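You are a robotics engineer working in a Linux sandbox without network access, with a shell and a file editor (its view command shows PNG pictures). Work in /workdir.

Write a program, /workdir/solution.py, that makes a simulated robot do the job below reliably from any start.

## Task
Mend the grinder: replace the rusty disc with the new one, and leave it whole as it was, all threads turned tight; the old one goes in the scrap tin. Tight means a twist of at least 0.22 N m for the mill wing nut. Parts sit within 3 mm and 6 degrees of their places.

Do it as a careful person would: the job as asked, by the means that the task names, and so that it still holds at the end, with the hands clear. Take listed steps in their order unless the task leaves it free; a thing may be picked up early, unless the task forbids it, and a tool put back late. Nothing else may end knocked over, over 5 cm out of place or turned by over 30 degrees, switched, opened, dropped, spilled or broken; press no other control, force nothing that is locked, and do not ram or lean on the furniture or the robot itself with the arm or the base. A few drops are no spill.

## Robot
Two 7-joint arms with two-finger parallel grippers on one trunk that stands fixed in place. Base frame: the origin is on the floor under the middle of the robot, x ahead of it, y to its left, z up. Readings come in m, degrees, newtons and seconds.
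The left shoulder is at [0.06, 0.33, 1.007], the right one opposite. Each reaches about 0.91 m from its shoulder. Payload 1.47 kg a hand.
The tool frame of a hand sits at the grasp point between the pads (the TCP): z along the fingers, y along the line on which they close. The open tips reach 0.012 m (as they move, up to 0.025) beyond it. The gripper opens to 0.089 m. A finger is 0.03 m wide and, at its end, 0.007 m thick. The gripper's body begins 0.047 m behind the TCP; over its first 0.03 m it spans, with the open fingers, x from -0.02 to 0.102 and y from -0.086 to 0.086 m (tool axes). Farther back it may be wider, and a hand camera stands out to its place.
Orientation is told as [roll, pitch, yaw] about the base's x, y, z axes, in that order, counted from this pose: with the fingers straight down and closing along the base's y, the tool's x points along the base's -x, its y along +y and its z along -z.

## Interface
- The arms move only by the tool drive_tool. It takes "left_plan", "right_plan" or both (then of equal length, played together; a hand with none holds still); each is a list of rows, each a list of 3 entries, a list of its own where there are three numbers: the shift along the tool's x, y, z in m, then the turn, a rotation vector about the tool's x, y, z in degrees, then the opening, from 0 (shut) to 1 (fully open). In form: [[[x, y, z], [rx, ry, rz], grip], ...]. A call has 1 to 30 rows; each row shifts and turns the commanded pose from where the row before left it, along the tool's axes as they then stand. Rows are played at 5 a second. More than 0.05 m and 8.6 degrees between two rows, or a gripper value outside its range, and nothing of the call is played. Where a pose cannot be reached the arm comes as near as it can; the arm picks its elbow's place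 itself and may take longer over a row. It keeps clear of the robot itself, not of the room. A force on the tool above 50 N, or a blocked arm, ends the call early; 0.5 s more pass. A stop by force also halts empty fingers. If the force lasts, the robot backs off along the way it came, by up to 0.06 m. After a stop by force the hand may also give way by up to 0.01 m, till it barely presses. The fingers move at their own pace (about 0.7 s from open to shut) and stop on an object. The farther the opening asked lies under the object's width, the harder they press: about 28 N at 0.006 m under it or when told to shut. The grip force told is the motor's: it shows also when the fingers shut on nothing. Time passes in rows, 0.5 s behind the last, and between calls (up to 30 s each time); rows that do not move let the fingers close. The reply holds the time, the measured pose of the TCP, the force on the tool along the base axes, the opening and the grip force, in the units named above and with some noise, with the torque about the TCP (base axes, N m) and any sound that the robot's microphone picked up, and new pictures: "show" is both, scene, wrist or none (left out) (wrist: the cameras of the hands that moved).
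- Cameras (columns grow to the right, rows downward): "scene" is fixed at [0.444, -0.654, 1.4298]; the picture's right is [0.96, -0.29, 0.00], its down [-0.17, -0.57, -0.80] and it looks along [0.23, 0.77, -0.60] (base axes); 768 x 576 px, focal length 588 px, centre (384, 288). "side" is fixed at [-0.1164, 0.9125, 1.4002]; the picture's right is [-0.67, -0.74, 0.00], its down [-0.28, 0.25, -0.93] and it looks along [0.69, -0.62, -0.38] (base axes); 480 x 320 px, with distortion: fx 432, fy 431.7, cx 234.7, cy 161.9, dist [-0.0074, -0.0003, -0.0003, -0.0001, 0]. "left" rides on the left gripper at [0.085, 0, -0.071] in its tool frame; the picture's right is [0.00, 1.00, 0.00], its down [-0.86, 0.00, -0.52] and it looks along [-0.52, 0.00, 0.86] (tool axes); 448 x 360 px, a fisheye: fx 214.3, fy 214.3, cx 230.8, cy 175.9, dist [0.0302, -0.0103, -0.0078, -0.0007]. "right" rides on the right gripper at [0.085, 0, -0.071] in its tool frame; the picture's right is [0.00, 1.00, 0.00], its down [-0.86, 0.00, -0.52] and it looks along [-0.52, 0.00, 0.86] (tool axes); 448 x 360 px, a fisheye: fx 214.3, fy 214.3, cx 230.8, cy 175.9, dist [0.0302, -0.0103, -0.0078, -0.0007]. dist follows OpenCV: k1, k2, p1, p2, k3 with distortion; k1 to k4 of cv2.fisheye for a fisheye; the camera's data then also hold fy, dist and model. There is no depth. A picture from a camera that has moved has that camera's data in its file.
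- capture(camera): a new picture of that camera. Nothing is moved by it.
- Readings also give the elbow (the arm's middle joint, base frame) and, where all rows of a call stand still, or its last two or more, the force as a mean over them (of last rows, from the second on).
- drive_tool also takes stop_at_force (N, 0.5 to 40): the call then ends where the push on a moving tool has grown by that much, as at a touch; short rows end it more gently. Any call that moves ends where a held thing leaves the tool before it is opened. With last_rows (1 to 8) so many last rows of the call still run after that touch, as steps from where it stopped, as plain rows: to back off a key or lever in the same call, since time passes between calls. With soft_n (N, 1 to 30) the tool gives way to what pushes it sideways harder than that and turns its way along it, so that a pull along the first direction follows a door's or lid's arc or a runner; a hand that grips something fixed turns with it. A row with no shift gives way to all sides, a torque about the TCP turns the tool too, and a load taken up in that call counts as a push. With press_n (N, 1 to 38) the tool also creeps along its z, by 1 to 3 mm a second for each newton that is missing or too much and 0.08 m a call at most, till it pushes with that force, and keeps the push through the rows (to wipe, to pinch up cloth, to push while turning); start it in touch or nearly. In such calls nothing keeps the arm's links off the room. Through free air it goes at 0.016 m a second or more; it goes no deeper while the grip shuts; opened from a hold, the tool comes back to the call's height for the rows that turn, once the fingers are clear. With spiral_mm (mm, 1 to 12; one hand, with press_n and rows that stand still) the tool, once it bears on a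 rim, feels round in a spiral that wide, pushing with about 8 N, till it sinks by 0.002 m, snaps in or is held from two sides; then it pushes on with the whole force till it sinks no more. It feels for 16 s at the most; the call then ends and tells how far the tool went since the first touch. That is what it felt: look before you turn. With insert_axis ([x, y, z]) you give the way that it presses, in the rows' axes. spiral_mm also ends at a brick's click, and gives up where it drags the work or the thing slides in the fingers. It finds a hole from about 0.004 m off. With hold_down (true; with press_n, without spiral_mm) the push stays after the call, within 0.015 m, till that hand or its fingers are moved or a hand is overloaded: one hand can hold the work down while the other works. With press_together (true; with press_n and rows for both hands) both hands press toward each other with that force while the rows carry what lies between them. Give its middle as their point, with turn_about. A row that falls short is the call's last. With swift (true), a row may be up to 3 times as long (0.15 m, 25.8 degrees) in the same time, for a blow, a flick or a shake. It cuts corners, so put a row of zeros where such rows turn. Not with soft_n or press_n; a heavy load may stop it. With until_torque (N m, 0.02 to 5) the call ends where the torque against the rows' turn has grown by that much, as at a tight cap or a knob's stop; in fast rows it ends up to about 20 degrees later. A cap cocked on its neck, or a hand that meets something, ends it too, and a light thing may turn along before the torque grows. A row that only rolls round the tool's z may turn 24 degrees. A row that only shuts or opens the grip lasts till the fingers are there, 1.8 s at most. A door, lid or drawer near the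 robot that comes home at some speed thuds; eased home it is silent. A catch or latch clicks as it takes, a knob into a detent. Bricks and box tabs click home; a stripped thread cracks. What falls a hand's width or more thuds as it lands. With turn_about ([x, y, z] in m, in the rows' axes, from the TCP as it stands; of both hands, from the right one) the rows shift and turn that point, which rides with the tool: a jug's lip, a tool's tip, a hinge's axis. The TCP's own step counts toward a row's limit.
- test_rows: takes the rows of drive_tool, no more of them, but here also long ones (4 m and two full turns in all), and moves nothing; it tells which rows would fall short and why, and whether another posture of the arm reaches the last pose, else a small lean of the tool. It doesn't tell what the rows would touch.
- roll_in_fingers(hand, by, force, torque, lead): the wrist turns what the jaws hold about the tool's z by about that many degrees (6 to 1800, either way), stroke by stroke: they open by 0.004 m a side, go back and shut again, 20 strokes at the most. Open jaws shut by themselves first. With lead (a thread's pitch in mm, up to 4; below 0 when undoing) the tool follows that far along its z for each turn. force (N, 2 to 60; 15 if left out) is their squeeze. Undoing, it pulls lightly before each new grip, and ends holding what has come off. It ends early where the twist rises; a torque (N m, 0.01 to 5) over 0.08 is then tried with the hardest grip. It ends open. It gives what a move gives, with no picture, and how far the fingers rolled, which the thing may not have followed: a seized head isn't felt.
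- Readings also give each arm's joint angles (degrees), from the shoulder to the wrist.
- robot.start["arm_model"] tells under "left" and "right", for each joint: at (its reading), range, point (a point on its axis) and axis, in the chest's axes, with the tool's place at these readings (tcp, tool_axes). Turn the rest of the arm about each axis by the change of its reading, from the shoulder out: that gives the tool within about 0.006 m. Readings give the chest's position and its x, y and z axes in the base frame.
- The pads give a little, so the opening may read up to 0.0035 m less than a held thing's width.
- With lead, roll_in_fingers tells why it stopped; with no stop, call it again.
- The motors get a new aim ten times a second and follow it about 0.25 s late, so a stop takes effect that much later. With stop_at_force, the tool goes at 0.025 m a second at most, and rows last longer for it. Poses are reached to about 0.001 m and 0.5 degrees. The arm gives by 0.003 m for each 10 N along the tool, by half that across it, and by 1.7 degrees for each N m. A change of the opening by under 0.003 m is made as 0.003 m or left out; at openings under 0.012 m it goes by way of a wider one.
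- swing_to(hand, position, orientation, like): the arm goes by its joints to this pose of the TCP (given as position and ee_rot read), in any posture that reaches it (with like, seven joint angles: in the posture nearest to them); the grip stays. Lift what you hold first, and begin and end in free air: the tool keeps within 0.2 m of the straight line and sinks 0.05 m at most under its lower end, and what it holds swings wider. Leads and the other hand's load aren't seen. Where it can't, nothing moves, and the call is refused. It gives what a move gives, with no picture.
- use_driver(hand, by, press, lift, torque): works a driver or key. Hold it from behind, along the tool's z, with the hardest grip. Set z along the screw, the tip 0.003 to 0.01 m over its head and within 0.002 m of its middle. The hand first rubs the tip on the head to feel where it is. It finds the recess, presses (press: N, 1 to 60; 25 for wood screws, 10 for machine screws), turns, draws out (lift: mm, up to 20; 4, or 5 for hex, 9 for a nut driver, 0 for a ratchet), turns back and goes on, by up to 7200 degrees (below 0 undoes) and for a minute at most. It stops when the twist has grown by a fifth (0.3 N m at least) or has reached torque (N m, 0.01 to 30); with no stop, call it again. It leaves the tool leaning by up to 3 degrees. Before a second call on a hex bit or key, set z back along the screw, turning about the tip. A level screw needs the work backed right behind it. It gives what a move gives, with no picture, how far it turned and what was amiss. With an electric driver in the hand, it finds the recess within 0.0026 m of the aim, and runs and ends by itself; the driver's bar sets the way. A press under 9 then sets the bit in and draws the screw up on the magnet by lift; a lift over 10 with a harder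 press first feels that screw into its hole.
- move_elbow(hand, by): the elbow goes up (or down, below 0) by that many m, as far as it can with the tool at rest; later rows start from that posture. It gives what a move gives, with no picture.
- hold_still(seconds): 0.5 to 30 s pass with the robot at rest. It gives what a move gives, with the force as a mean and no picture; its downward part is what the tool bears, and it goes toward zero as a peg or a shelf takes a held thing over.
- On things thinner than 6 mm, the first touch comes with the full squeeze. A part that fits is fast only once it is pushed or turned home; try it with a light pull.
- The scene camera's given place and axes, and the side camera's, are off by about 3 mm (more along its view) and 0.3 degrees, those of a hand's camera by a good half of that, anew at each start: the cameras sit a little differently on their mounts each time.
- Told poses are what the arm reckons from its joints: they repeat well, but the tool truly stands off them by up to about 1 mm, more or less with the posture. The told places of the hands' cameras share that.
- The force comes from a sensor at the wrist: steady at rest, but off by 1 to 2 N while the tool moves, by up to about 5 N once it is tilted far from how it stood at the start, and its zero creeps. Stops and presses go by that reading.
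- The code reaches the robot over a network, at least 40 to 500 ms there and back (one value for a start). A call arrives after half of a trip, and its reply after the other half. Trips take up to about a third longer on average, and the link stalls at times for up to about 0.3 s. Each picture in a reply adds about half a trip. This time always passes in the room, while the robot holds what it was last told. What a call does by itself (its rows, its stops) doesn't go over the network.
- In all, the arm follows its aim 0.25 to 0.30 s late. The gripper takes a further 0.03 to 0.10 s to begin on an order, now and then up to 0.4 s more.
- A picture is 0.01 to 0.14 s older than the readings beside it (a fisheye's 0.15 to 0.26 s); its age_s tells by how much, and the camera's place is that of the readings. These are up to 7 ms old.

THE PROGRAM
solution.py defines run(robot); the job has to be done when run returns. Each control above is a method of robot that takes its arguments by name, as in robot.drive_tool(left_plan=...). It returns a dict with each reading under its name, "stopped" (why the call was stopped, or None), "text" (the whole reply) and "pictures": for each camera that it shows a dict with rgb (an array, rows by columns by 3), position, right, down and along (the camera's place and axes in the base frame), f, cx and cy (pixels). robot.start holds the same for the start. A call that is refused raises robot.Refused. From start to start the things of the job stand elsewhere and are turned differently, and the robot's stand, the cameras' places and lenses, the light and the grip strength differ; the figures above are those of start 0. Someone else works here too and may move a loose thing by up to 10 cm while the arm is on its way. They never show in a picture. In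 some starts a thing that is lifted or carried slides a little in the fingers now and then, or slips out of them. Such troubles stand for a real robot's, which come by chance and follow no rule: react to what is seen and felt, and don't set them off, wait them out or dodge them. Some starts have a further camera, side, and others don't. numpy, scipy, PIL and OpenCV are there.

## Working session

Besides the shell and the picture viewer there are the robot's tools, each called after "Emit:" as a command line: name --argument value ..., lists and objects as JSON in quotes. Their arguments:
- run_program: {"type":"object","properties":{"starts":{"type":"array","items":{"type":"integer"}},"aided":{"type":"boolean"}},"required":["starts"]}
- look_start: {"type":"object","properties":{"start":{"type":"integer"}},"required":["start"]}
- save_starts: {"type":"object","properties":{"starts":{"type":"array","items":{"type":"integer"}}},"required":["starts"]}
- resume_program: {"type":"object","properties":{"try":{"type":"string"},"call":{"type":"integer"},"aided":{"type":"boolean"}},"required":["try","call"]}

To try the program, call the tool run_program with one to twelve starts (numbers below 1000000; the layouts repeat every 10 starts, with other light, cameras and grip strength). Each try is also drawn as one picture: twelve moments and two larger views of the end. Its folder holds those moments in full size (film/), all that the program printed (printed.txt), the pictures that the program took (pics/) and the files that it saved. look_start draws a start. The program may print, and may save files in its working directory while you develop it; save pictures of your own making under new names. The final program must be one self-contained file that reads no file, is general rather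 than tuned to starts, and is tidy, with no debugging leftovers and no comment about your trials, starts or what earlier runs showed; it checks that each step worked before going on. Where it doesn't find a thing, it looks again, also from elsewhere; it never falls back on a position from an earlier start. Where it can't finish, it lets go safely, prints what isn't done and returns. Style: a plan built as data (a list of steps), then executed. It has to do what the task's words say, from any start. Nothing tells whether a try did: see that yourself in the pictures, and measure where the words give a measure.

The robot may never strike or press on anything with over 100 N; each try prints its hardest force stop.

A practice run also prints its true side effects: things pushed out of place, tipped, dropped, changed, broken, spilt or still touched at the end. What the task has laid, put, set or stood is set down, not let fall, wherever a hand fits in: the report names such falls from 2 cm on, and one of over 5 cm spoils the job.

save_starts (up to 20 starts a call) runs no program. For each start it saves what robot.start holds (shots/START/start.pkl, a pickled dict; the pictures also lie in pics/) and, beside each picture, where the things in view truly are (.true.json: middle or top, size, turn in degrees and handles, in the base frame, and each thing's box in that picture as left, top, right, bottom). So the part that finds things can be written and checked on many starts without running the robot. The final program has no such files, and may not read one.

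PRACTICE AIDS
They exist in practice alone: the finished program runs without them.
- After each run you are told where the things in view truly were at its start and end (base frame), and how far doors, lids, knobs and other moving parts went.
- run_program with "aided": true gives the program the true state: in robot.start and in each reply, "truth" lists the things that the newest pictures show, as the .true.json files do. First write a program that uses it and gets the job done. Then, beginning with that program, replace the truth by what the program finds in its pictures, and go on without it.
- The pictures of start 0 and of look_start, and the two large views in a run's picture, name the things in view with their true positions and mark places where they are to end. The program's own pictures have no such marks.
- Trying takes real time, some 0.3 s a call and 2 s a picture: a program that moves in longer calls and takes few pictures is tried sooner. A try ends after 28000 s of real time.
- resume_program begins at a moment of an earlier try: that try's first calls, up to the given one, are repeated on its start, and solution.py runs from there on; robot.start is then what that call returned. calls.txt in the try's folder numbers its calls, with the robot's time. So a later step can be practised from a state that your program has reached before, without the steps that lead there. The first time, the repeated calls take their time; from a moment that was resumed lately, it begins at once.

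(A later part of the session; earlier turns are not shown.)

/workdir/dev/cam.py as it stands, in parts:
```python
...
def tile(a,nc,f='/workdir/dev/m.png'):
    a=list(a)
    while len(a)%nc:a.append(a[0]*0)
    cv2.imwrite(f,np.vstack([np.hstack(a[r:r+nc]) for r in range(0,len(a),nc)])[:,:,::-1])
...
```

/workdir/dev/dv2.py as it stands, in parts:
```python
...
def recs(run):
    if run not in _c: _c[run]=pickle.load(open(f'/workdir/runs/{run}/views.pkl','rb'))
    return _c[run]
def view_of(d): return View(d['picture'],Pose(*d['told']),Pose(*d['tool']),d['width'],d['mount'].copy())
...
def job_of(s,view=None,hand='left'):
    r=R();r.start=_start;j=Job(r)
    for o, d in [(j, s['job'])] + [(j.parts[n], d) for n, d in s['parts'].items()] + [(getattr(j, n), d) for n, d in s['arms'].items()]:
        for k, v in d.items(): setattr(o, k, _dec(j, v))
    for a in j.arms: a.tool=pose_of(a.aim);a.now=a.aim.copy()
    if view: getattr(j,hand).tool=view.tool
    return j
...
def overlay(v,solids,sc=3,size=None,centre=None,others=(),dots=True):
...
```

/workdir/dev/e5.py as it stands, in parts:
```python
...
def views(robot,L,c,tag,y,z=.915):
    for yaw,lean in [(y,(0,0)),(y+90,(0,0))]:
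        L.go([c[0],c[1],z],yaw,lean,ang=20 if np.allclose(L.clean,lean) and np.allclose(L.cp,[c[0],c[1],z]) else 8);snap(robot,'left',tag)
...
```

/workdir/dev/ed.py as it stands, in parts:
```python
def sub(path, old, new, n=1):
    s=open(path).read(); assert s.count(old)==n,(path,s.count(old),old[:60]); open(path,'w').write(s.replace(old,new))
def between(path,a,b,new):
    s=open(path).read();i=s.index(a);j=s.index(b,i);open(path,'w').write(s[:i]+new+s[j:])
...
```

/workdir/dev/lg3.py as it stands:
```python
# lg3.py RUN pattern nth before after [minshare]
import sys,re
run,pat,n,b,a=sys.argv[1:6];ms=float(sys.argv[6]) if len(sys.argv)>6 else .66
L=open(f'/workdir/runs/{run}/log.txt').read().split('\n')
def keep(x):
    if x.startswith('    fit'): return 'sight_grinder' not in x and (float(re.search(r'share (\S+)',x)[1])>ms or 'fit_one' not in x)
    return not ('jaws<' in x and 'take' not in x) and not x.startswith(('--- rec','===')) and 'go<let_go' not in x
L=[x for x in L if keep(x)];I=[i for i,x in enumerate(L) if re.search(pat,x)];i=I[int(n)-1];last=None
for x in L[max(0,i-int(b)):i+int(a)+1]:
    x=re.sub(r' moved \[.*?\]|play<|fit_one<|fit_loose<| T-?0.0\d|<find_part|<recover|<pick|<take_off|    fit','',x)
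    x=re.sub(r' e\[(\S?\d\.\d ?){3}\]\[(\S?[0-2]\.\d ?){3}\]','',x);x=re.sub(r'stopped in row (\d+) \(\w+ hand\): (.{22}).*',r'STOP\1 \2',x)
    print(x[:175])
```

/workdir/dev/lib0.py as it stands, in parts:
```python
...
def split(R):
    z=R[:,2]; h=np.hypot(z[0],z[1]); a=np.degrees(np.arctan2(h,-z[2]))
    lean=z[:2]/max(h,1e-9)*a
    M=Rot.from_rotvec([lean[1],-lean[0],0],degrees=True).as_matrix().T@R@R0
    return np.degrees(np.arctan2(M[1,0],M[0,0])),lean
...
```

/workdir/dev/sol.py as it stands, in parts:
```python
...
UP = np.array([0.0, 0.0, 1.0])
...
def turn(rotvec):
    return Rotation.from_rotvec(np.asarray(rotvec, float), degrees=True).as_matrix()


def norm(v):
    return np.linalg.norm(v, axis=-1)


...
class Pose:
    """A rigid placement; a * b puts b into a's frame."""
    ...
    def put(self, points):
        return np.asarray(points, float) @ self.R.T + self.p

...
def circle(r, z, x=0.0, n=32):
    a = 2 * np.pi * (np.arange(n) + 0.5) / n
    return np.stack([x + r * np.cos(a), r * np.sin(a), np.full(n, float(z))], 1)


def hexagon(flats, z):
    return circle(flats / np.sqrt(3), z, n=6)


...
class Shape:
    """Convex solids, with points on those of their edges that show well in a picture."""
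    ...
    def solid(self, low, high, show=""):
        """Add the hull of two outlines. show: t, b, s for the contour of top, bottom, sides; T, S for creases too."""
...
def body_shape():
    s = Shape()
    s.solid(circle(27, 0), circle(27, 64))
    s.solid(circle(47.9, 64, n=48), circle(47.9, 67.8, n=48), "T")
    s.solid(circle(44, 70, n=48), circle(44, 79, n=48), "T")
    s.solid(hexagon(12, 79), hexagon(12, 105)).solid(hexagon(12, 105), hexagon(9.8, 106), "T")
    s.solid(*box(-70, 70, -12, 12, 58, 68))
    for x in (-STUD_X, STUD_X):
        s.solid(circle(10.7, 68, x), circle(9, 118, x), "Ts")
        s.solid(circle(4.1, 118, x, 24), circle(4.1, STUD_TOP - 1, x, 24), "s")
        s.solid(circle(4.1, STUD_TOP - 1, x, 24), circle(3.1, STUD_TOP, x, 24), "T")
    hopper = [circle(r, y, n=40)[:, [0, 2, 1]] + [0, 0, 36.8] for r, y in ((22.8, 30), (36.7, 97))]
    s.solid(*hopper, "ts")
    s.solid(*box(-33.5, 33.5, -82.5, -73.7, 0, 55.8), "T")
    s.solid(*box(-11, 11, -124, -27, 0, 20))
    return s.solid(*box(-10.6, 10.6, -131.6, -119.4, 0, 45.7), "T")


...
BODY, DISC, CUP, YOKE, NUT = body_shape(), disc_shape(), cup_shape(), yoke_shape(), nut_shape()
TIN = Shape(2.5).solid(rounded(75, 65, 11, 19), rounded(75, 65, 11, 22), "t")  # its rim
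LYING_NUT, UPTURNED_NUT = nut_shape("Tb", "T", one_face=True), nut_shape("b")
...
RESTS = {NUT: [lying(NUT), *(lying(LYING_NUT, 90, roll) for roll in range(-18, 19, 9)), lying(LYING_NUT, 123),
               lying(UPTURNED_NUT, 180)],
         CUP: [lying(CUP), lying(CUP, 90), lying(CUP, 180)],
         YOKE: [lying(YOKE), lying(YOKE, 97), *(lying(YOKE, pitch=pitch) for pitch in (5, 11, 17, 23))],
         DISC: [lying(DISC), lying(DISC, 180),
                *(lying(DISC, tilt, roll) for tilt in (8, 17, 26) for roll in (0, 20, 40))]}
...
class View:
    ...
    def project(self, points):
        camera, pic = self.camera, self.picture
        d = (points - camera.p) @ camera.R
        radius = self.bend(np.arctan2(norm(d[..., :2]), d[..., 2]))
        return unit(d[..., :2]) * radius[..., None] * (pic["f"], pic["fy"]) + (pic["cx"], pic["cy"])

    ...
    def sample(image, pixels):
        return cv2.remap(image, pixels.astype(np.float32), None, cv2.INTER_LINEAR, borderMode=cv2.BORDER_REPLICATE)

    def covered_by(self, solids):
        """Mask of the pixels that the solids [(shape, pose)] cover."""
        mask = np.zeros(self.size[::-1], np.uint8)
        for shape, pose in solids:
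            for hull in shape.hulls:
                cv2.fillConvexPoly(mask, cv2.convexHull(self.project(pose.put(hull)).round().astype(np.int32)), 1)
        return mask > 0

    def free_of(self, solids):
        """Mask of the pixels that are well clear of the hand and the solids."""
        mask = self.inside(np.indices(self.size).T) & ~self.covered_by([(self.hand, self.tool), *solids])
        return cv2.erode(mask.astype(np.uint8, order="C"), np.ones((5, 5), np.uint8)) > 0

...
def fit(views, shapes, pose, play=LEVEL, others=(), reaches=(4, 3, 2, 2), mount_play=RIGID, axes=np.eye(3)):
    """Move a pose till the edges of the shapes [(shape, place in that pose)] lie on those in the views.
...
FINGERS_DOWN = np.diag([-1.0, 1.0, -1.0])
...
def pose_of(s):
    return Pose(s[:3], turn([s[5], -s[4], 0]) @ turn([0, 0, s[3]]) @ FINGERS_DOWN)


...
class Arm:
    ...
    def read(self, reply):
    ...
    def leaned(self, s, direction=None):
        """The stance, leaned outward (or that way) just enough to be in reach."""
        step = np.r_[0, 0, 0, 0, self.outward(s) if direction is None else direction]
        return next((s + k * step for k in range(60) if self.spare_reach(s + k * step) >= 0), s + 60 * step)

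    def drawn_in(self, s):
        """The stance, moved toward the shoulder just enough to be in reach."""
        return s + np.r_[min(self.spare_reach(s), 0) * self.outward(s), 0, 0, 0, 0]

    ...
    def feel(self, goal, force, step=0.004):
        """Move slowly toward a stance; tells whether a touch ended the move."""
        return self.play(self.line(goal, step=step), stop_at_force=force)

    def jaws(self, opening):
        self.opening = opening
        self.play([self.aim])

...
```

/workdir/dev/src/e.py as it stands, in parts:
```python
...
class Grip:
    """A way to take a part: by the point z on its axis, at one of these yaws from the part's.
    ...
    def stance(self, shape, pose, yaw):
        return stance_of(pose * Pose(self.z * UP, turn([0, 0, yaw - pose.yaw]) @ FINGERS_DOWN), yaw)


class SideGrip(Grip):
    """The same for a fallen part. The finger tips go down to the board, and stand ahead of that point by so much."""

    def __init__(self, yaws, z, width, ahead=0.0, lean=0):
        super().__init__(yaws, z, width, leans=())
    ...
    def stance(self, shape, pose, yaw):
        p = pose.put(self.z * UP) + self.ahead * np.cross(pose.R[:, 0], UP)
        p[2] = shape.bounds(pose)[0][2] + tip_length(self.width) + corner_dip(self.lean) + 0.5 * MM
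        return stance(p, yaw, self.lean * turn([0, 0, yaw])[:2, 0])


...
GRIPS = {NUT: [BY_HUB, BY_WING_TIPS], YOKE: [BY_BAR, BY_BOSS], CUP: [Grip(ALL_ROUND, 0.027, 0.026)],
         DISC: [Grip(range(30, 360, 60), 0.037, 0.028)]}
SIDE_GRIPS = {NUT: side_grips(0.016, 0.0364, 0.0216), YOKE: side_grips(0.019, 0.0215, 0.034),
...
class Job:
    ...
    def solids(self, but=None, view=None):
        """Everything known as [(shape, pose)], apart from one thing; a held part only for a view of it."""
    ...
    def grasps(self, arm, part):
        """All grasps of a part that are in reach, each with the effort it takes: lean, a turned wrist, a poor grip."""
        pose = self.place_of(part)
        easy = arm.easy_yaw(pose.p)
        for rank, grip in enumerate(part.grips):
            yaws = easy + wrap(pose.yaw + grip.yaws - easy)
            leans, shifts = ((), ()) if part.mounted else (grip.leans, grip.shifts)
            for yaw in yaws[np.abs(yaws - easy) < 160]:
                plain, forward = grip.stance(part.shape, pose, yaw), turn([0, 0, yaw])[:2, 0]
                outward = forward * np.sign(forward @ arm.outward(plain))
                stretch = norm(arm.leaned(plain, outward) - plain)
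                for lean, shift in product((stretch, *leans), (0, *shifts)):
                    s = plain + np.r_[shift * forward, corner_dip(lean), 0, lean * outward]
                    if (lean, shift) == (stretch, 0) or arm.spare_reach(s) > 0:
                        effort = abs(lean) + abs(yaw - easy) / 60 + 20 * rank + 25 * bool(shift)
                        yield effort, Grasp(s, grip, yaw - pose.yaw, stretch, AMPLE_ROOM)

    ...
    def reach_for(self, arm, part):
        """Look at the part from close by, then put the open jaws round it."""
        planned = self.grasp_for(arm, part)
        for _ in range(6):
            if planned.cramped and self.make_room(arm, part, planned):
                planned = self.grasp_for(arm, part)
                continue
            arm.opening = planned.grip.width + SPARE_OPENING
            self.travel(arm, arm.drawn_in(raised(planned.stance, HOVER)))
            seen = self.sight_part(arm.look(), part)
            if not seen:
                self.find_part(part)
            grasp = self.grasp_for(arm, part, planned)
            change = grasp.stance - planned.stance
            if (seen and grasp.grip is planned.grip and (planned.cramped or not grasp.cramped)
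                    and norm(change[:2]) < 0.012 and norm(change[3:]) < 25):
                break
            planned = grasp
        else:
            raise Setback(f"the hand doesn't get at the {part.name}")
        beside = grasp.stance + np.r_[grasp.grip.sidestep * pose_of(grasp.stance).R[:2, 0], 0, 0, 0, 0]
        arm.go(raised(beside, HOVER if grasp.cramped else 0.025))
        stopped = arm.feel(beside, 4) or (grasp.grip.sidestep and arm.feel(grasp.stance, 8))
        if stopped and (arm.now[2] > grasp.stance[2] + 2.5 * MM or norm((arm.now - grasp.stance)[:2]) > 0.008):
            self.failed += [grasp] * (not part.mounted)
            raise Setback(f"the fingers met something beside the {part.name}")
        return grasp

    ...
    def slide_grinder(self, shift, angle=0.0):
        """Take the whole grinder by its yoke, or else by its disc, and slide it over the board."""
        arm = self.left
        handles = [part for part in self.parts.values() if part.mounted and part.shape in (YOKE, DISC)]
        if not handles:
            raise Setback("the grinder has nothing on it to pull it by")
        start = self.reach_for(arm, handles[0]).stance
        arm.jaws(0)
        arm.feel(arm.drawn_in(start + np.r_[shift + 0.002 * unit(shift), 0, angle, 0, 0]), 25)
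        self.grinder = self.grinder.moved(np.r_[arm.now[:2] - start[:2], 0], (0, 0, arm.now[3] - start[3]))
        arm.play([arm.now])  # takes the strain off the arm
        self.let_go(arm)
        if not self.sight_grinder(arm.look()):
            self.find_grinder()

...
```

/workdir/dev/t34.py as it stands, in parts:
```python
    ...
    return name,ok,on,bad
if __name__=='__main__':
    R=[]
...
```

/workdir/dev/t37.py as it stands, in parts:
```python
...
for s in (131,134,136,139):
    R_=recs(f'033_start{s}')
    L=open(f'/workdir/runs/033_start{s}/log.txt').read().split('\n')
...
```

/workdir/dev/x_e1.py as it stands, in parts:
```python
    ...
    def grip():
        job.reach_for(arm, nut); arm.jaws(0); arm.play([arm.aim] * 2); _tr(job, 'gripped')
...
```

View /workdir/dev/m.png

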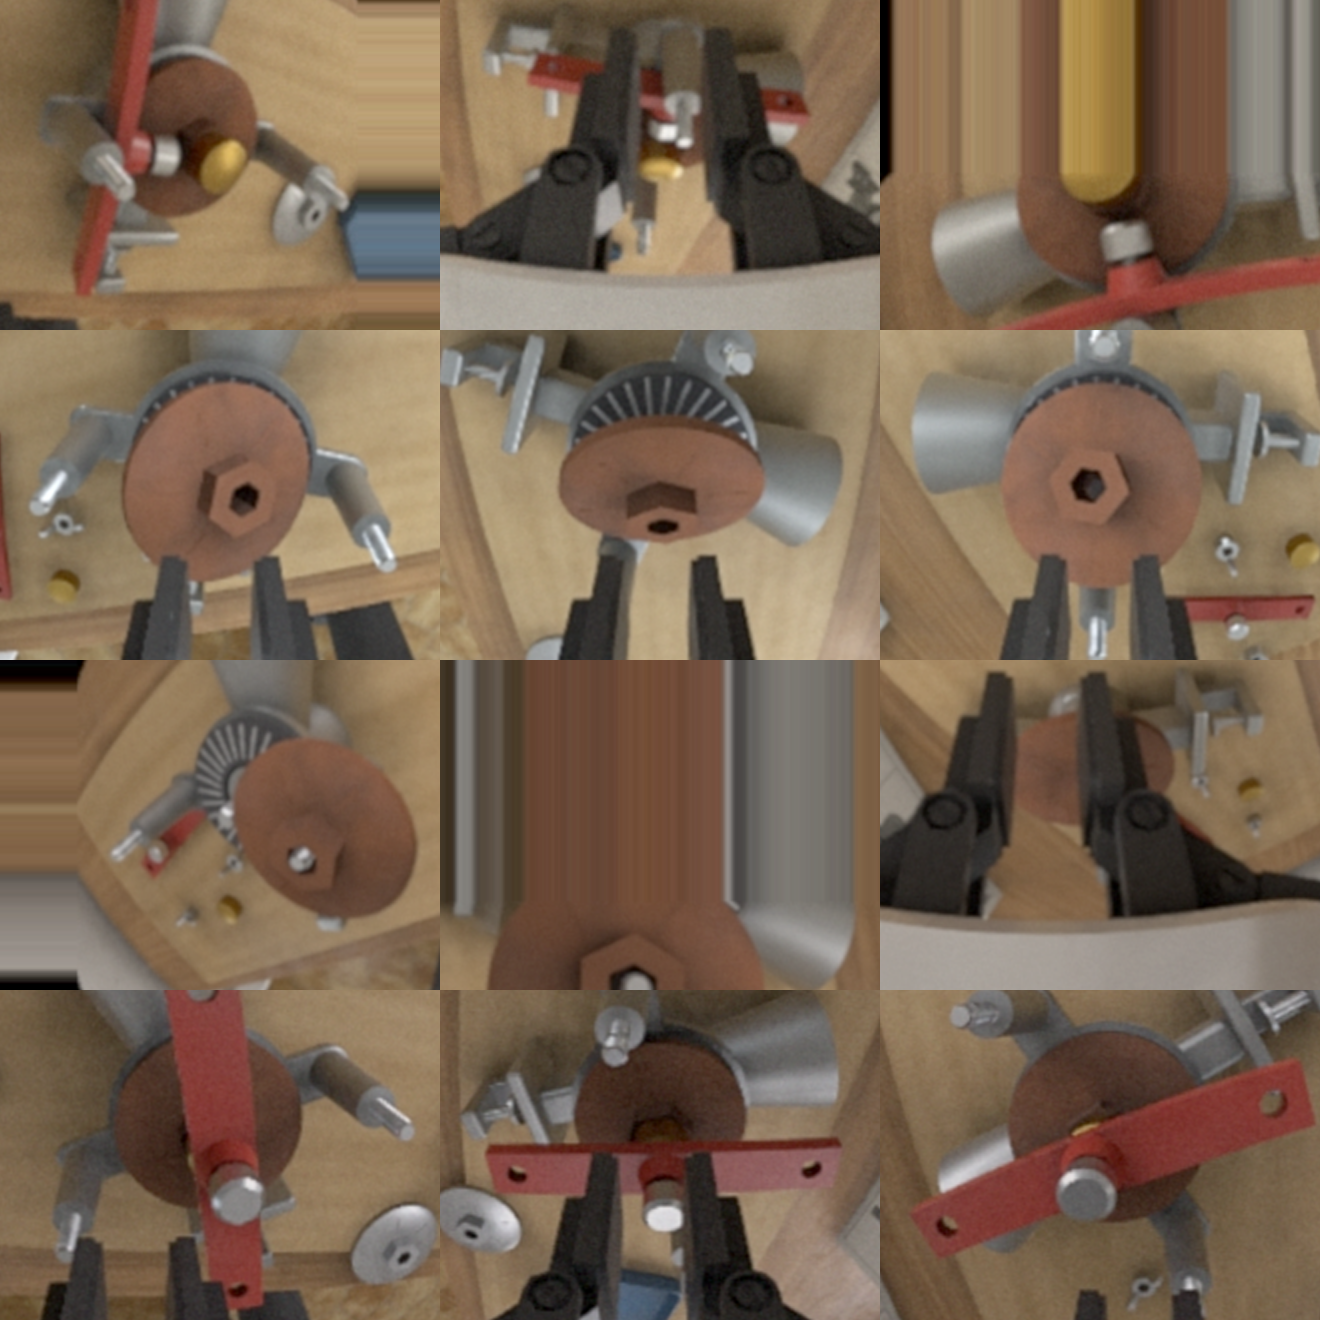

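```bash
cd /workdir/dev; python lg3.py 033_start135 'DROP new' 1 4 42 .7
```

```text
228 407s l jaws<take n1 [584.3 176.0 768.5] y188 F[1.0 -0.3 0.2] w28.0 j20 
229 408s l feel<take n2 [584.2 175.7 772.5] y188 F[0.1 -0.8 -2.6] w28.0 j20 
230 411s l drive_tool<go n12 [713.9 362.6 927.5] y193 e[-19.3 -27.6 41.0][-0.5 -0.2 -0.0] F[0.3 -0.6 0.2] w39.6 j3  heard: thud
231 412s l drive_tool<go n1 [713.2 363.8 926.9] y193 e[-20.0 -26.4 40.4][-0.5 0.0 -0.1] F[0.2 -0.5 0.1] w0.0 j2 
DROP new disc True row 9 grinder [733.3 390.3 731.3] y-76.3 t0.0 [([0.665, 0.291, 0.74], -138.0, 0)]
!!! Setback the new disc slipped out of the fingers
235 416s l go<travel n5 [713.6 363.7 925.7] y183 F[0.5 -0.4 0.2] w18.0 j1 
236 LOOK 26 search
 sight_loose D [665.1 290.8 731.3] y103.4 t0.0 share 0.88 ERR [0.1 -0.2 1.8] y1.4 t0
 sight_loose D [667.2 291.7 734.5] y-14.8 t0.9 share 0.83 ERR [2.2 0.5 5.0] y3.2 t0
 sight_loose D [667.3 291.7 734.6] y-15.0 t0.8 share 0.83 ERR [2.2 0.6 5.1] y3.0 t0
 sight_loose D [667.1 291.6 734.3] y45.3 t0.9 share 0.83 ERR [2.1 0.5 4.8] y3.3 t0
237 427s l go<travel n17 [664.6 290.3 799.9] y73 F[0.1 -0.5 0.2] w46.0 j-7 
238 LOOK 27 reach_for<insert
 sight_loose D [663.9 290.1 731.3] y102.0 t0.0 share 0.80 ERR [-1.1 -0.9 1.8] y0.0 t0
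239 428s l go<reach_for n2 [663.9 290.7 793.1] y72 F[0.1 -0.5 0.2] w46.0 j-6 
240 430s l feel<reach_for n7 [664.4 289.9 768.3] y72 F[0.2 -0.6 0.2] w46.0 j-5 
241 432s l jaws<take n1 [664.3 289.8 768.0] y72 F[-0.5 -0.3 0.4] w28.0 j-5 
242 433s l feel<take n2 [663.5 290.4 771.8] y72 F[0.2 -0.5 -2.6] w28.0 j-5 
243 436s l go<travel n19 [712.4 359.6 925.5] y194 e[-21.4 -31.4 39.5][-0.2 -0.2 0.1] F[0.2 -0.6 -0.1] w0.0 j2 STOP14 the held thing left th
!!! Setback the new disc slipped out of the fingers
246 440s l go<travel n5 [711.9 359.2 926.0] y183 F[0.2 -0.7 0.2] w18.0 j0 
247 LOOK 28 search
 sight_loose D [715.0 378.5 731.3] y-124.8 t0.0 share 0.79 ERR [-3.0 85.5 1.8] y-16.8 t180
 sight_loose D [716.0 378.7 737.4] y-36.3 t8.0 share 0.76 ERR [-2.8 84.6 7.8] y11.7 t180
 sight_loose D [716.1 378.7 737.4] y-16.0 t8.0 share 0.76 ERR [-2.7 84.6 7.8] y-28.0 t180
 sight_loose D [715.9 378.7 737.4] y14.2 t8.0 share 0.83 ERR [-2.7 84.4 7.8] y2.2 t180
 sight_loose D [715.7 378.2 744.2] y-25.9 t17.0 share 0.81 ERR [-3.7 82.4 14.2] y22.1 t180
 sight_loose D [716.3 378.2 744.2] y-16.1 t16.9 share 0.81 ERR [-3.5 82.7 14.2] y-28.1 t180
 sight_loose D [716.8 378.5 744.2] y-8.0 t16.8 share 0.81 ERR [-3.4 83.4 14.2] y-20.0 t180
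 sight_loose D [714.9 376.4 750.6] y-15.4 t26.0 share 0.80 ERR [-4.3 78.9 20.0] y-27.4 t180
 sight_loose D [715.0 376.3 750.6] y13.0 t26.1 share 0.83 ERR [-3.4 78.7 20.1] y1.0 t180
 sight_loose D [713.6 376.6 750.6] y40.4 t26.2 share 0.74 ERR [-4.1 79.0 20.0] y28.4 t180
 sight_loose D [718.1 292.7 752.3] y131.0 t180.0 share 0.98 ERR [0.1 -0.3 1.8] y-1.0 t180
!!! Setback the grinder has nothing on it to pull it by
!!! Setback the grinder has nothing on it to pull it by
!!! Setback the grinder has nothing on it to pull it by
251 450s l go<travel n13 [379.7 379.6 1059.3] y182 F[0.4 -0.5 0.3] w18.0 j-1 
mount [ 0.23  1.77  0.5  -0.06  0.03 -0.03] real 1064 sim 449.9
```

```bash
cd /workdir/runs; for d in */; do d=${d%/}; f=$d/printed.txt; [ -f $f ] || continue; if [ -f $d/log.txt ] && grep -q "^DROP" $d/log.txt; then continue; fi; n=$(grep -c slipped $f); [ $n -gt 0 ] && { echo -n "$d: "; grep slipped $f | sed 's/slipped out of the fingers//' | tr '\n' ';'; tail -1 $f | cut -c1-20; }; done; ls | wc -l
```

```text
011_start30: take off the thrust cup: the thrust cup ;<run_path>.Setback: 
011_start33: put on the yoke: the yoke ;Not done: screw the 
012_start40: take off the thrust cup: the thrust cup ;put on the thrust cup: the thrust cup ;The grinder is mende
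012_start49: put on the yoke: the yoke ;The grinder is mende
013_start42: screw the first wing nut tight: the first wing nut ;The grinder is mende
013_start46: take off the first wing nut: the first wing nut ;Not done: take off t
013_start50: take off the rusty disc: the rusty disc ;The grinder is mende
013_start58: take off the first wing nut: the first wing nut ;Not done: take off t
021_start103: take off the second wing nut: the second wing nut ;Not done: take off t
121
```

```bash
cd /workdir/runs; ls | tr '\n' ' '; echo; for d in */; do d=${d%/}; [ -f $d/log.txt ] || continue; grep -H "the held thing left" $d/log.txt | cut -c1-130 | sed 's/ e\[.*//;s/.log.txt//' | while read l; do echo "$l"; done; done | head -50
```

```text
002_start0 003_start0 004_start0 005_start0 006_start0 007_start0 008_start0 009_start20 009_start21 009_start22 009_start23 009_start24 009_start25 009_start26 009_start27 009_start28 009_start29 010_start22 010_start23 011_start30 011_start33 011_start36 011_start39 012_start40 012_start41 012_start42 012_start43 012_start44 012_start45 012_start46 012_start47 012_start48 012_start49 013_start42 013_start44 013_start46 013_start47 013_start50 013_start51 013_start53 013_start55 013_start58 013_start59 013_start62 013_start64 014_start70 014_start71 014_start72 014_start73 014_start74 014_start75 014_start76 014_start77 014_start78 014_start79 015_start78 016_start78 017_start46 018_start58 019_start80 019_start81 019_start82 019_start83 019_start84 019_start85 019_start86 019_start87 019_start88 019_start89 020_start81 020_start82 020_start83 020_start85 020_start86 020_start87 020_start88 020_start89 020_start90 020_start91 021_start100 021_start101 021_start102 021_start103 021_start104 021_start105 021_start106 021_start107 021_start108 021_start109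 021_start110 021_start111 022_start120 022_start121 022_start122 022_start123 022_start124 022_start125 022_start126 022_start127 022_start128 022_start129 023_start122 024_start86 025_start120 026_start124 027_start126 028_start121 029_start127 030_start122 031_start128 032_start125 033_start130 033_start131 033_start132 033_start133 033_start134 033_start135 033_start136 033_start137 033_start138 033_start139 
011_start30:191 336s l play<go<travel n14 [665.2 330.1 925.1] y180
011_start33:255 432s l play<go<travel n19 [700.0 358.1 922.9] y239
012_start40:171 345s l play<go<travel n23 [700.3 269.6 926.8] y234
012_start40:222 456s l play<go<travel n21 [621.3 530.4 925.6] y180
012_start49:228 407s l play<go<travel n21 [727.1 467.2 870.0] y281
013_start42:240 423s l play<go<travel n13 [709.7 584.0 897.2] y202
013_start46:78 146s l play<go<travel n17 [647.7 478.7 924.8] y255
013_start50:214 413s l play<go<travel n22 [663.0 111.9 927.8] y152
013_start58:100 188s l play<go<travel n17 [715.5 208.8 924.8] y205
014_start75:181 373s l play<stroke<unscrew n8 [750.5 329.0 892.6] y207
014_start76:107 201s l play<stroke<unscrew n8 [745.2 294.0 892.2] y190
020_start81:424 950s l play<go<travel n24 [617.6 531.9 924.8] y187
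020_start85:124 260s l play<go<travel n19 [705.0 510.9 926.0] y137
020_start90:221 388s l play<go<travel n22 [618.8 -80.2 915.0] y144
020_start90:299 522s l play<go<travel n21 [647.5 469.5 867.6] y194
022_start120:193 375s l play<go<travel n30 [596.6 525.7 925.5] y169
022_start120:243 469s l play<go<travel n22 [622.2 69.5 925.3] y150
022_start125:105 187s l play<go<travel n13 [739.2 352.1 925.0] y172
022_start125:165 379s l play<feel<set_down n8 [676.8 670.7 753.7] y148
022_start129:279 515s l play<go<travel n19 [720.1 538.0 870.5] y228
033_start130:81 148s l play<go<travel n20 [709.2 437.6 783.7] y190
033_start130:385 676s l play<go<travel n23 [642.5 467.8 927.2] y279
033_start135:243 436s l play<go<travel n19 [712.4 359.6 925.5] y194
033_start139:81 156s l play<go<travel n16 [639.6 544.3 924.9] y262
033_start139:119 241s l play<feel<set_down n8 [651.6 557.8 753.4] y140
```

```bash
cd /workdir/dev; cat ed.py; cat x_perch.py; cat > t38.py <<'E'
from dv2 import *
import time
def swarm(views, shape, material, start, others):
    rng, count = np.random.default_rng(0), 1000
    maps = [np.where(view.free_of([]), view.materials[material], 0.5).astype(np.float32) for view in views]
    points, middle = shape.points[::3] - shape.points.mean(0), shape.points.mean(0)
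    p = np.tile(start.p, (count, 1)); R = Rotation.from_rotvec(rng.uniform(0, 2*np.pi, (count, 1)) * UP) * Rotation.from_matrix(start.R)
    for spread in np.geomspace(1, 0.03, 20):
        p = p + 0.025 * spread * rng.normal(size=(count, 3))
        R = Rotation.from_rotvec(0.35 * spread * rng.normal(size=(count, 3))) * R
        placed = points @ R.inv().as_matrix() + p[:, None]
        score = sum(view.sample(cv2.GaussianBlur(m, (0, 0), 1 + 10 * spread), view.project(placed)).mean(1) for view, m in zip(views, maps))
        best = np.repeat(np.argsort(-score)[:count // 20], 20)
        p, R = p[best], R[best]
    return Pose(p[0], R[0].as_matrix()) * Pose(-middle), score.max() / len(views)
FREE = (10, 10, 10, 10, 10, 10)
if __name__ == '__main__':
  ims=[]
  for s,k0,name in ((131,11,'yoke'),(134,22,'rusty disc'),(136,17,'rusty disc'),(139,21,'yoke')):
    R_=recs(f'033_start{s}');views=[view_of(R_[k]) for k in (k0,k0+1,k0+2)];j=job_of(R_[k0]['state'],views[0]);part=j.parts[name];others=j.solids(part)
    t=[t for t in R_[k0]['truth'] if name.split()[0] in t['name']];print(s,[(x['name'],x['centre'],x['yaw'],x.get('tilt')) for x in t]);res=[]
    for shape,rest in RESTS[part.shape][:2]:
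        t0=time.time();pose,sc=swarm(views,shape,part.material,Pose(j.grinder.p+.11*UP,rest.R),others)
        for a in (0,20,40) if shape is DISC else (0,):
            q,share=fit(views,[(shape,Pose())],pose*Pose(yaw=a),FREE,others,reaches=(8,6,4,3,2,2));res.append((share,q))
            print(f'  sc {sc:.2f} tilt {pose.tilt:.0f} -> share {share:.2f}',q.put([0,0,.0105 if shape is DISC else .017]).round(4)*1000,f'y{q.yaw:.0f} t{q.tilt:.0f} {time.time()-t0:.1f}s')
    q=max(res,key=itemgetter(0))[1]
    for v in views: ims.append(overlay(v,[(part.shape,q)],2,(400,280),others=others))
  tile(ims,3)
E
python t38.py
```

```text
def sub(path, old, new, n=1):
    s=open(path).read(); assert s.count(old)==n,(path,s.count(old),old[:60]); open(path,'w').write(s.replace(old,new))
def between(path,a,b,new):
    s=open(path).read();i=s.index(a);j=s.index(b,i);open(path,'w').write(s[:i]+new+s[j:])
a,b,c,d,e=[f'/workdir/dev/src/{x}.py' for x in 'abcde']

# ---- perch test: let nuts and the cup fall from just over the grinder
_rng = None; _done = set()
_travel = Job.travel
def _travel2(s, arm, goal):
    global _rng
    if _rng is None: _rng = np.random.default_rng(int(abs(s.left.tool_in_camera.p[0] * 1e9 + s.left.aim[:3].sum() * 1e7)) % 2**31 + 7)
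    part = arm.load; back = 'insert' in _who(2)
    key = part and (part.name, back)
    if not part or part.shape not in (NUT, CUP) or key in _done or part.fallen: return _travel(s, arm, goal)
    _done.add(key)
    if _rng.random() > (.35 if back else .7): return _travel(s, arm, goal)
    if part.shape is NUT and _rng.random() < .7: q = (_rng.uniform(22, 52) * _rng.choice([-1, 1]), _rng.uniform(-6, 6), 126); h = _rng.uniform(10, 42)
    else: a = _rng.uniform(0, 6.28); r = _rng.uniform(22, 34); q = (r * np.cos(a), r * np.sin(a), 86); h = _rng.uniform(45, 80) if part.shape is CUP else 60
    p = s.grinder.put(np.array(q) * MM) + (h * MM + .027) * UP
    g = stance(np.r_[p[:2], s.level + SAFE_HEIGHT], arm.easy_yaw(p) + _rng.uniform(-60, 60))
    _travel(s, arm, arm.drawn_in(g)); arm.go(raised(arm.aim, min(0, max(p[2], s.level + .178 * (part.shape is NUT)) - arm.aim[2])))
    real = arm.robot; z = [[0, 0, 0], [0, 0, 0]]
    real.drive_tool(**{arm.hand + '_plan': [[*z, (arm.width + .012) / FULL_OPENING]] * 3})
    try: arm.jaws(0)
    finally:
        real.capture(camera='scene'); name = part.name.replace('first ', '').replace('second ', '')
        _log('DROP', part.name, back, 'at', _f(q, 1, 0), [(_f(s.grinder.inverse().put(t['centre']), 1000, 0), t['yaw'], t.get('tilt')) for t in _S['truth'] if name in t['name']])
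    raise Setback('test')
Job.travel = _travel2
131 [('red mill yoke', [0.722, 0.301, 0.828], 6.0, 81)]
  sc 0.50 tilt 89 -> share 0.00 [898.9 201.3 897.2] y-18 t89 0.5s
  sc 0.50 tilt 153 -> share 0.00 [888.3 172.8 875.7] y-113 t153 0.4s
134 [('rusty disc', [0.718, 0.188, 0.84], -121.0, 29)]
  sc 0.98 tilt 86 -> share 0.23 [715.4 187.4 830.6] y-169 t85 0.5s
  sc 0.98 tilt 86 -> share 0.23 [715.3 187.4 831.8] y-48 t78 0.6s
  sc 0.98 tilt 86 -> share 0.16 [716.4 189.2 827.8] y-13 t87 0.7s
  sc 0.98 tilt 95 -> share 0.15 [716.2 200.1 822.8] y9 t94 0.6s
  sc 0.98 tilt 95 -> share 0.14 [720.1 202.  818.8] y-6 t94 0.7s
  sc 0.98 tilt 95 -> share 0.16 [720.8 204.8 820.1] y-9 t91 0.8s
136 [('rusty disc', [0.695, 0.17, 0.859], -134.0, 0)]
  sc 0.88 tilt 55 -> share 0.13 [695.4 172.9 841.8] y77 t56 0.6s
  sc 0.88 tilt 55 -> share 0.15 [696.5 173.1 840.4] y114 t55 0.8s
  sc 0.88 tilt 55 -> share 0.14 [696.5 173.2 840.3] y145 t55 0.9s
  sc 0.89 tilt 126 -> share 0.03 [696.3 167.  822.6] y-113 t124 0.6s
  sc 0.89 tilt 126 -> share 0.03 [696.4 166.8 822.9] y-135 t124 0.7s
  sc 0.89 tilt 126 -> share 0.03 [696.2 166.8 822.9] y-150 t124 0.8s
139 [('red mill yoke', [0.72, 0.29, 0.863], 10.0, 0)]
  sc 0.67 tilt 77 -> share 0.44 [671.2 284.3 860.2] y141 t78 0.5s
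  sc 0.66 tilt 111 -> share 0.36 [672.9 279.2 853.8] y154 t108 0.5s
```

```bash
cd /workdir/dev; python - <<'E'
s=open('t38.py').read()
i=s.index('def swarm');j=s.index('FREE =')
s=s[:i]+'''def swarm(views, shape, material, start, others):
    rng, count, middle = np.random.default_rng(0), 600, shape.points.mean(0)
    points, evidence = shape.points[::2] - middle, []
    for view in views:
        tinted = cv2.morphologyEx(view.materials[material].astype(np.uint8), cv2.MORPH_OPEN, np.ones((5, 5), np.uint8))
        bare = view.free_of([]) & (tinted == 0)
        near = view.covered_by([(Shape().solid(circle(110, -30), circle(110, 30)), Pose(start.p))])
        rim = np.argwhere(view.free_of(others if material == 'steel' else []) & near & (tinted > cv2.erode(tinted, None)))[:, ::-1]
        evidence.append((view, cv2.distanceTransform(bare.astype(np.uint8), cv2.DIST_L2, 3), rim[::1 + len(rim) // 50]))
    p = np.tile(start.p, (count, 1)); R = Rotation.from_rotvec(rng.uniform(0, 2*np.pi, (count, 1)) * UP) * Rotation.from_matrix(start.R)
    for spread in np.geomspace(1, 0.03, 20):
        p = p + 0.025 * spread * rng.normal(size=(count, 3))
        R = Rotation.from_rotvec(0.3 * spread * rng.normal(size=(count, 3))) * R
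        cost, limit = 0, 6 + 40 * spread
        for view, distance, rim in evidence:
            pixels = view.project(points @ R.inv().as_matrix() + p[:, None])
            cost += np.minimum(view.sample(distance, pixels), limit).sum(1) / len(points)
            cost += sum(np.minimum(norm(pixels - pixel).min(1), limit) for pixel in rim) / 50
        best = np.repeat(np.argsort(cost)[:count // 20], 20)
        p, R = p[best], R[best]
    return Pose(p[0], R[0].as_matrix()) * Pose(-middle), cost.min()
'''+s[j:]
open('t38.py','w').write(s)
E
python t38.py
```

```text
131 [('red mill yoke', [0.722, 0.301, 0.828], 6.0, 81)]
  sc 15.12 tilt 61 -> share 0.55 [722.7 299.6 825.7] y6 t59 3.6s
  sc 14.07 tilt 71 -> share 0.85 [722.8 301.3 828.7] y6 t81 3.5s
134 [('rusty disc', [0.718, 0.188, 0.84], -121.0, 29)]
  sc 7.22 tilt 28 -> share 0.89 [716.9 188.  840.8] y-54 t29 4.7s
  sc 7.22 tilt 28 -> share 0.89 [716.9 188.  840.8] y-52 t29 4.8s
  sc 7.22 tilt 28 -> share 0.90 [716.9 188.  840.8] y1 t29 4.9s
  sc 7.12 tilt 151 -> share 0.86 [716.5 195.6 827.2] y-147 t151 5.0s
  sc 7.12 tilt 151 -> share 0.88 [716.5 195.6 827.2] y-167 t151 5.1s
  sc 7.12 tilt 151 -> share 0.88 [716.5 195.6 827.2] y178 t151 5.2s
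136 [('rusty disc', [0.695, 0.17, 0.859], -134.0, 0)]
  sc 6.89 tilt 2 -> share 0.69 [694.3 169.9 858.7] y-54 t0 4.4s
  sc 6.89 tilt 2 -> share 0.80 [694.2 170.  858.7] y-17 t0 4.5s
  sc 6.89 tilt 2 -> share 0.80 [694.2 170.  858.7] y-14 t0 4.6s
  sc 6.44 tilt 175 -> share 0.89 [694.2 170.1 843. ] y174 t180 4.2s
  sc 6.44 tilt 175 -> share 0.90 [694.2 170.1 843. ] y154 t180 4.3s
  sc 6.44 tilt 175 -> share 0.90 [694.2 170.1 843. ] y133 t180 4.4s
139 [('red mill yoke', [0.72, 0.29, 0.863], 10.0, 0)]
  sc 15.65 tilt 4 -> share 0.97 [719.7 291.  863.3] y11 t0 3.9s
  sc 13.25 tilt 178 -> share 0.96 [719.7 291.  836.5] y11 t180 3.7s
```

```bash
cd /workdir/dev; cp -r src src_v6b; cat > p11.py <<'E'
from ed import *
# the rim grip's way in has to be in reach too
sub(e,'''                stretch = norm(arm.leaned(plain, outward) - plain)
''','''                stretch = max(norm(arm.leaned(s, outward) - s) for s in (plain, grip.beside(plain)))
''')
sub(e,'''turn([0, 0, yaw - pose.yaw]) @ FINGERS_DOWN), yaw)

''','''turn([0, 0, yaw - pose.yaw]) @ FINGERS_DOWN), yaw)

    def beside(self, s):
        """Where the hand comes down for a grasp at this stance."""
        return s + np.r_[self.sidestep * pose_of(s).R[:2, 0], 0, 0, 0, 0]

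''')
sub(e,'''        beside = grasp.stance + np.r_[grasp.grip.sidestep * pose_of(grasp.stance).R[:2, 0], 0, 0, 0, 0]
''','''        beside = grasp.grip.beside(grasp.stance)
''')
# the shaft as a handle
sub(b,'''    s.solid(hexagon(12, 79), hexagon(12, 105)).solid(hexagon(12, 105), hexagon(9.8, 106), "T")
''','''    s.solid(hexagon(12, 79), hexagon(12, 105)).solid(hexagon(12, 105), hexagon(9.8, 106), "T")
''')
sub(b,'''TIN = Shape(2.5)''','''SHAFT = Shape().solid(hexagon(12, 0), hexagon(12, 27), "ts")
TIN = Shape(2.5)''')
sub(e,'''         DISC: [Grip(range(30, 360, 60), 0.037, 0.028)]}''','''         DISC: [Grip(range(30, 360, 60), 0.037, 0.028)], SHAFT: [Grip(range(30, 360, 60), 0.033, 0.012)]}''')
between(e,'''        """Take the whole grinder by its yoke''','''        arm.jaws(0)
        arm.feel(arm.drawn_in(start''','''        """Take the whole grinder by its yoke, its disc or its bare shaft, and slide it over the board."""
        arm, handles = self.left, [part for part in self.parts.values() if part.mounted and part.shape in (YOKE, DISC)]
        start = self.reach_for(arm, handles[0] if handles else SHAFT_PART).stance
''')
E
grep -n "def sight_part" -A8 src/e.py
```

```text
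297:    def sight_part(self, view, part):
298-        """Look for a part where it is thought to be; a lost one may have fallen onto its seat, if that is open."""
299-        covered = any(p.mounted and p.shape is not NUT and p.seat.p[2] >= part.seat.p[2] for p in self.parts.values())
300-        if part.mounted or (part.lost and not covered):
301-            if self.sight_grinder(view) and self.sight_mounted(view, part):
302-                return True
303-        return not part.mounted and self.sight_loose(view, part)
304-
305-    def sight_tin(self, view):
```

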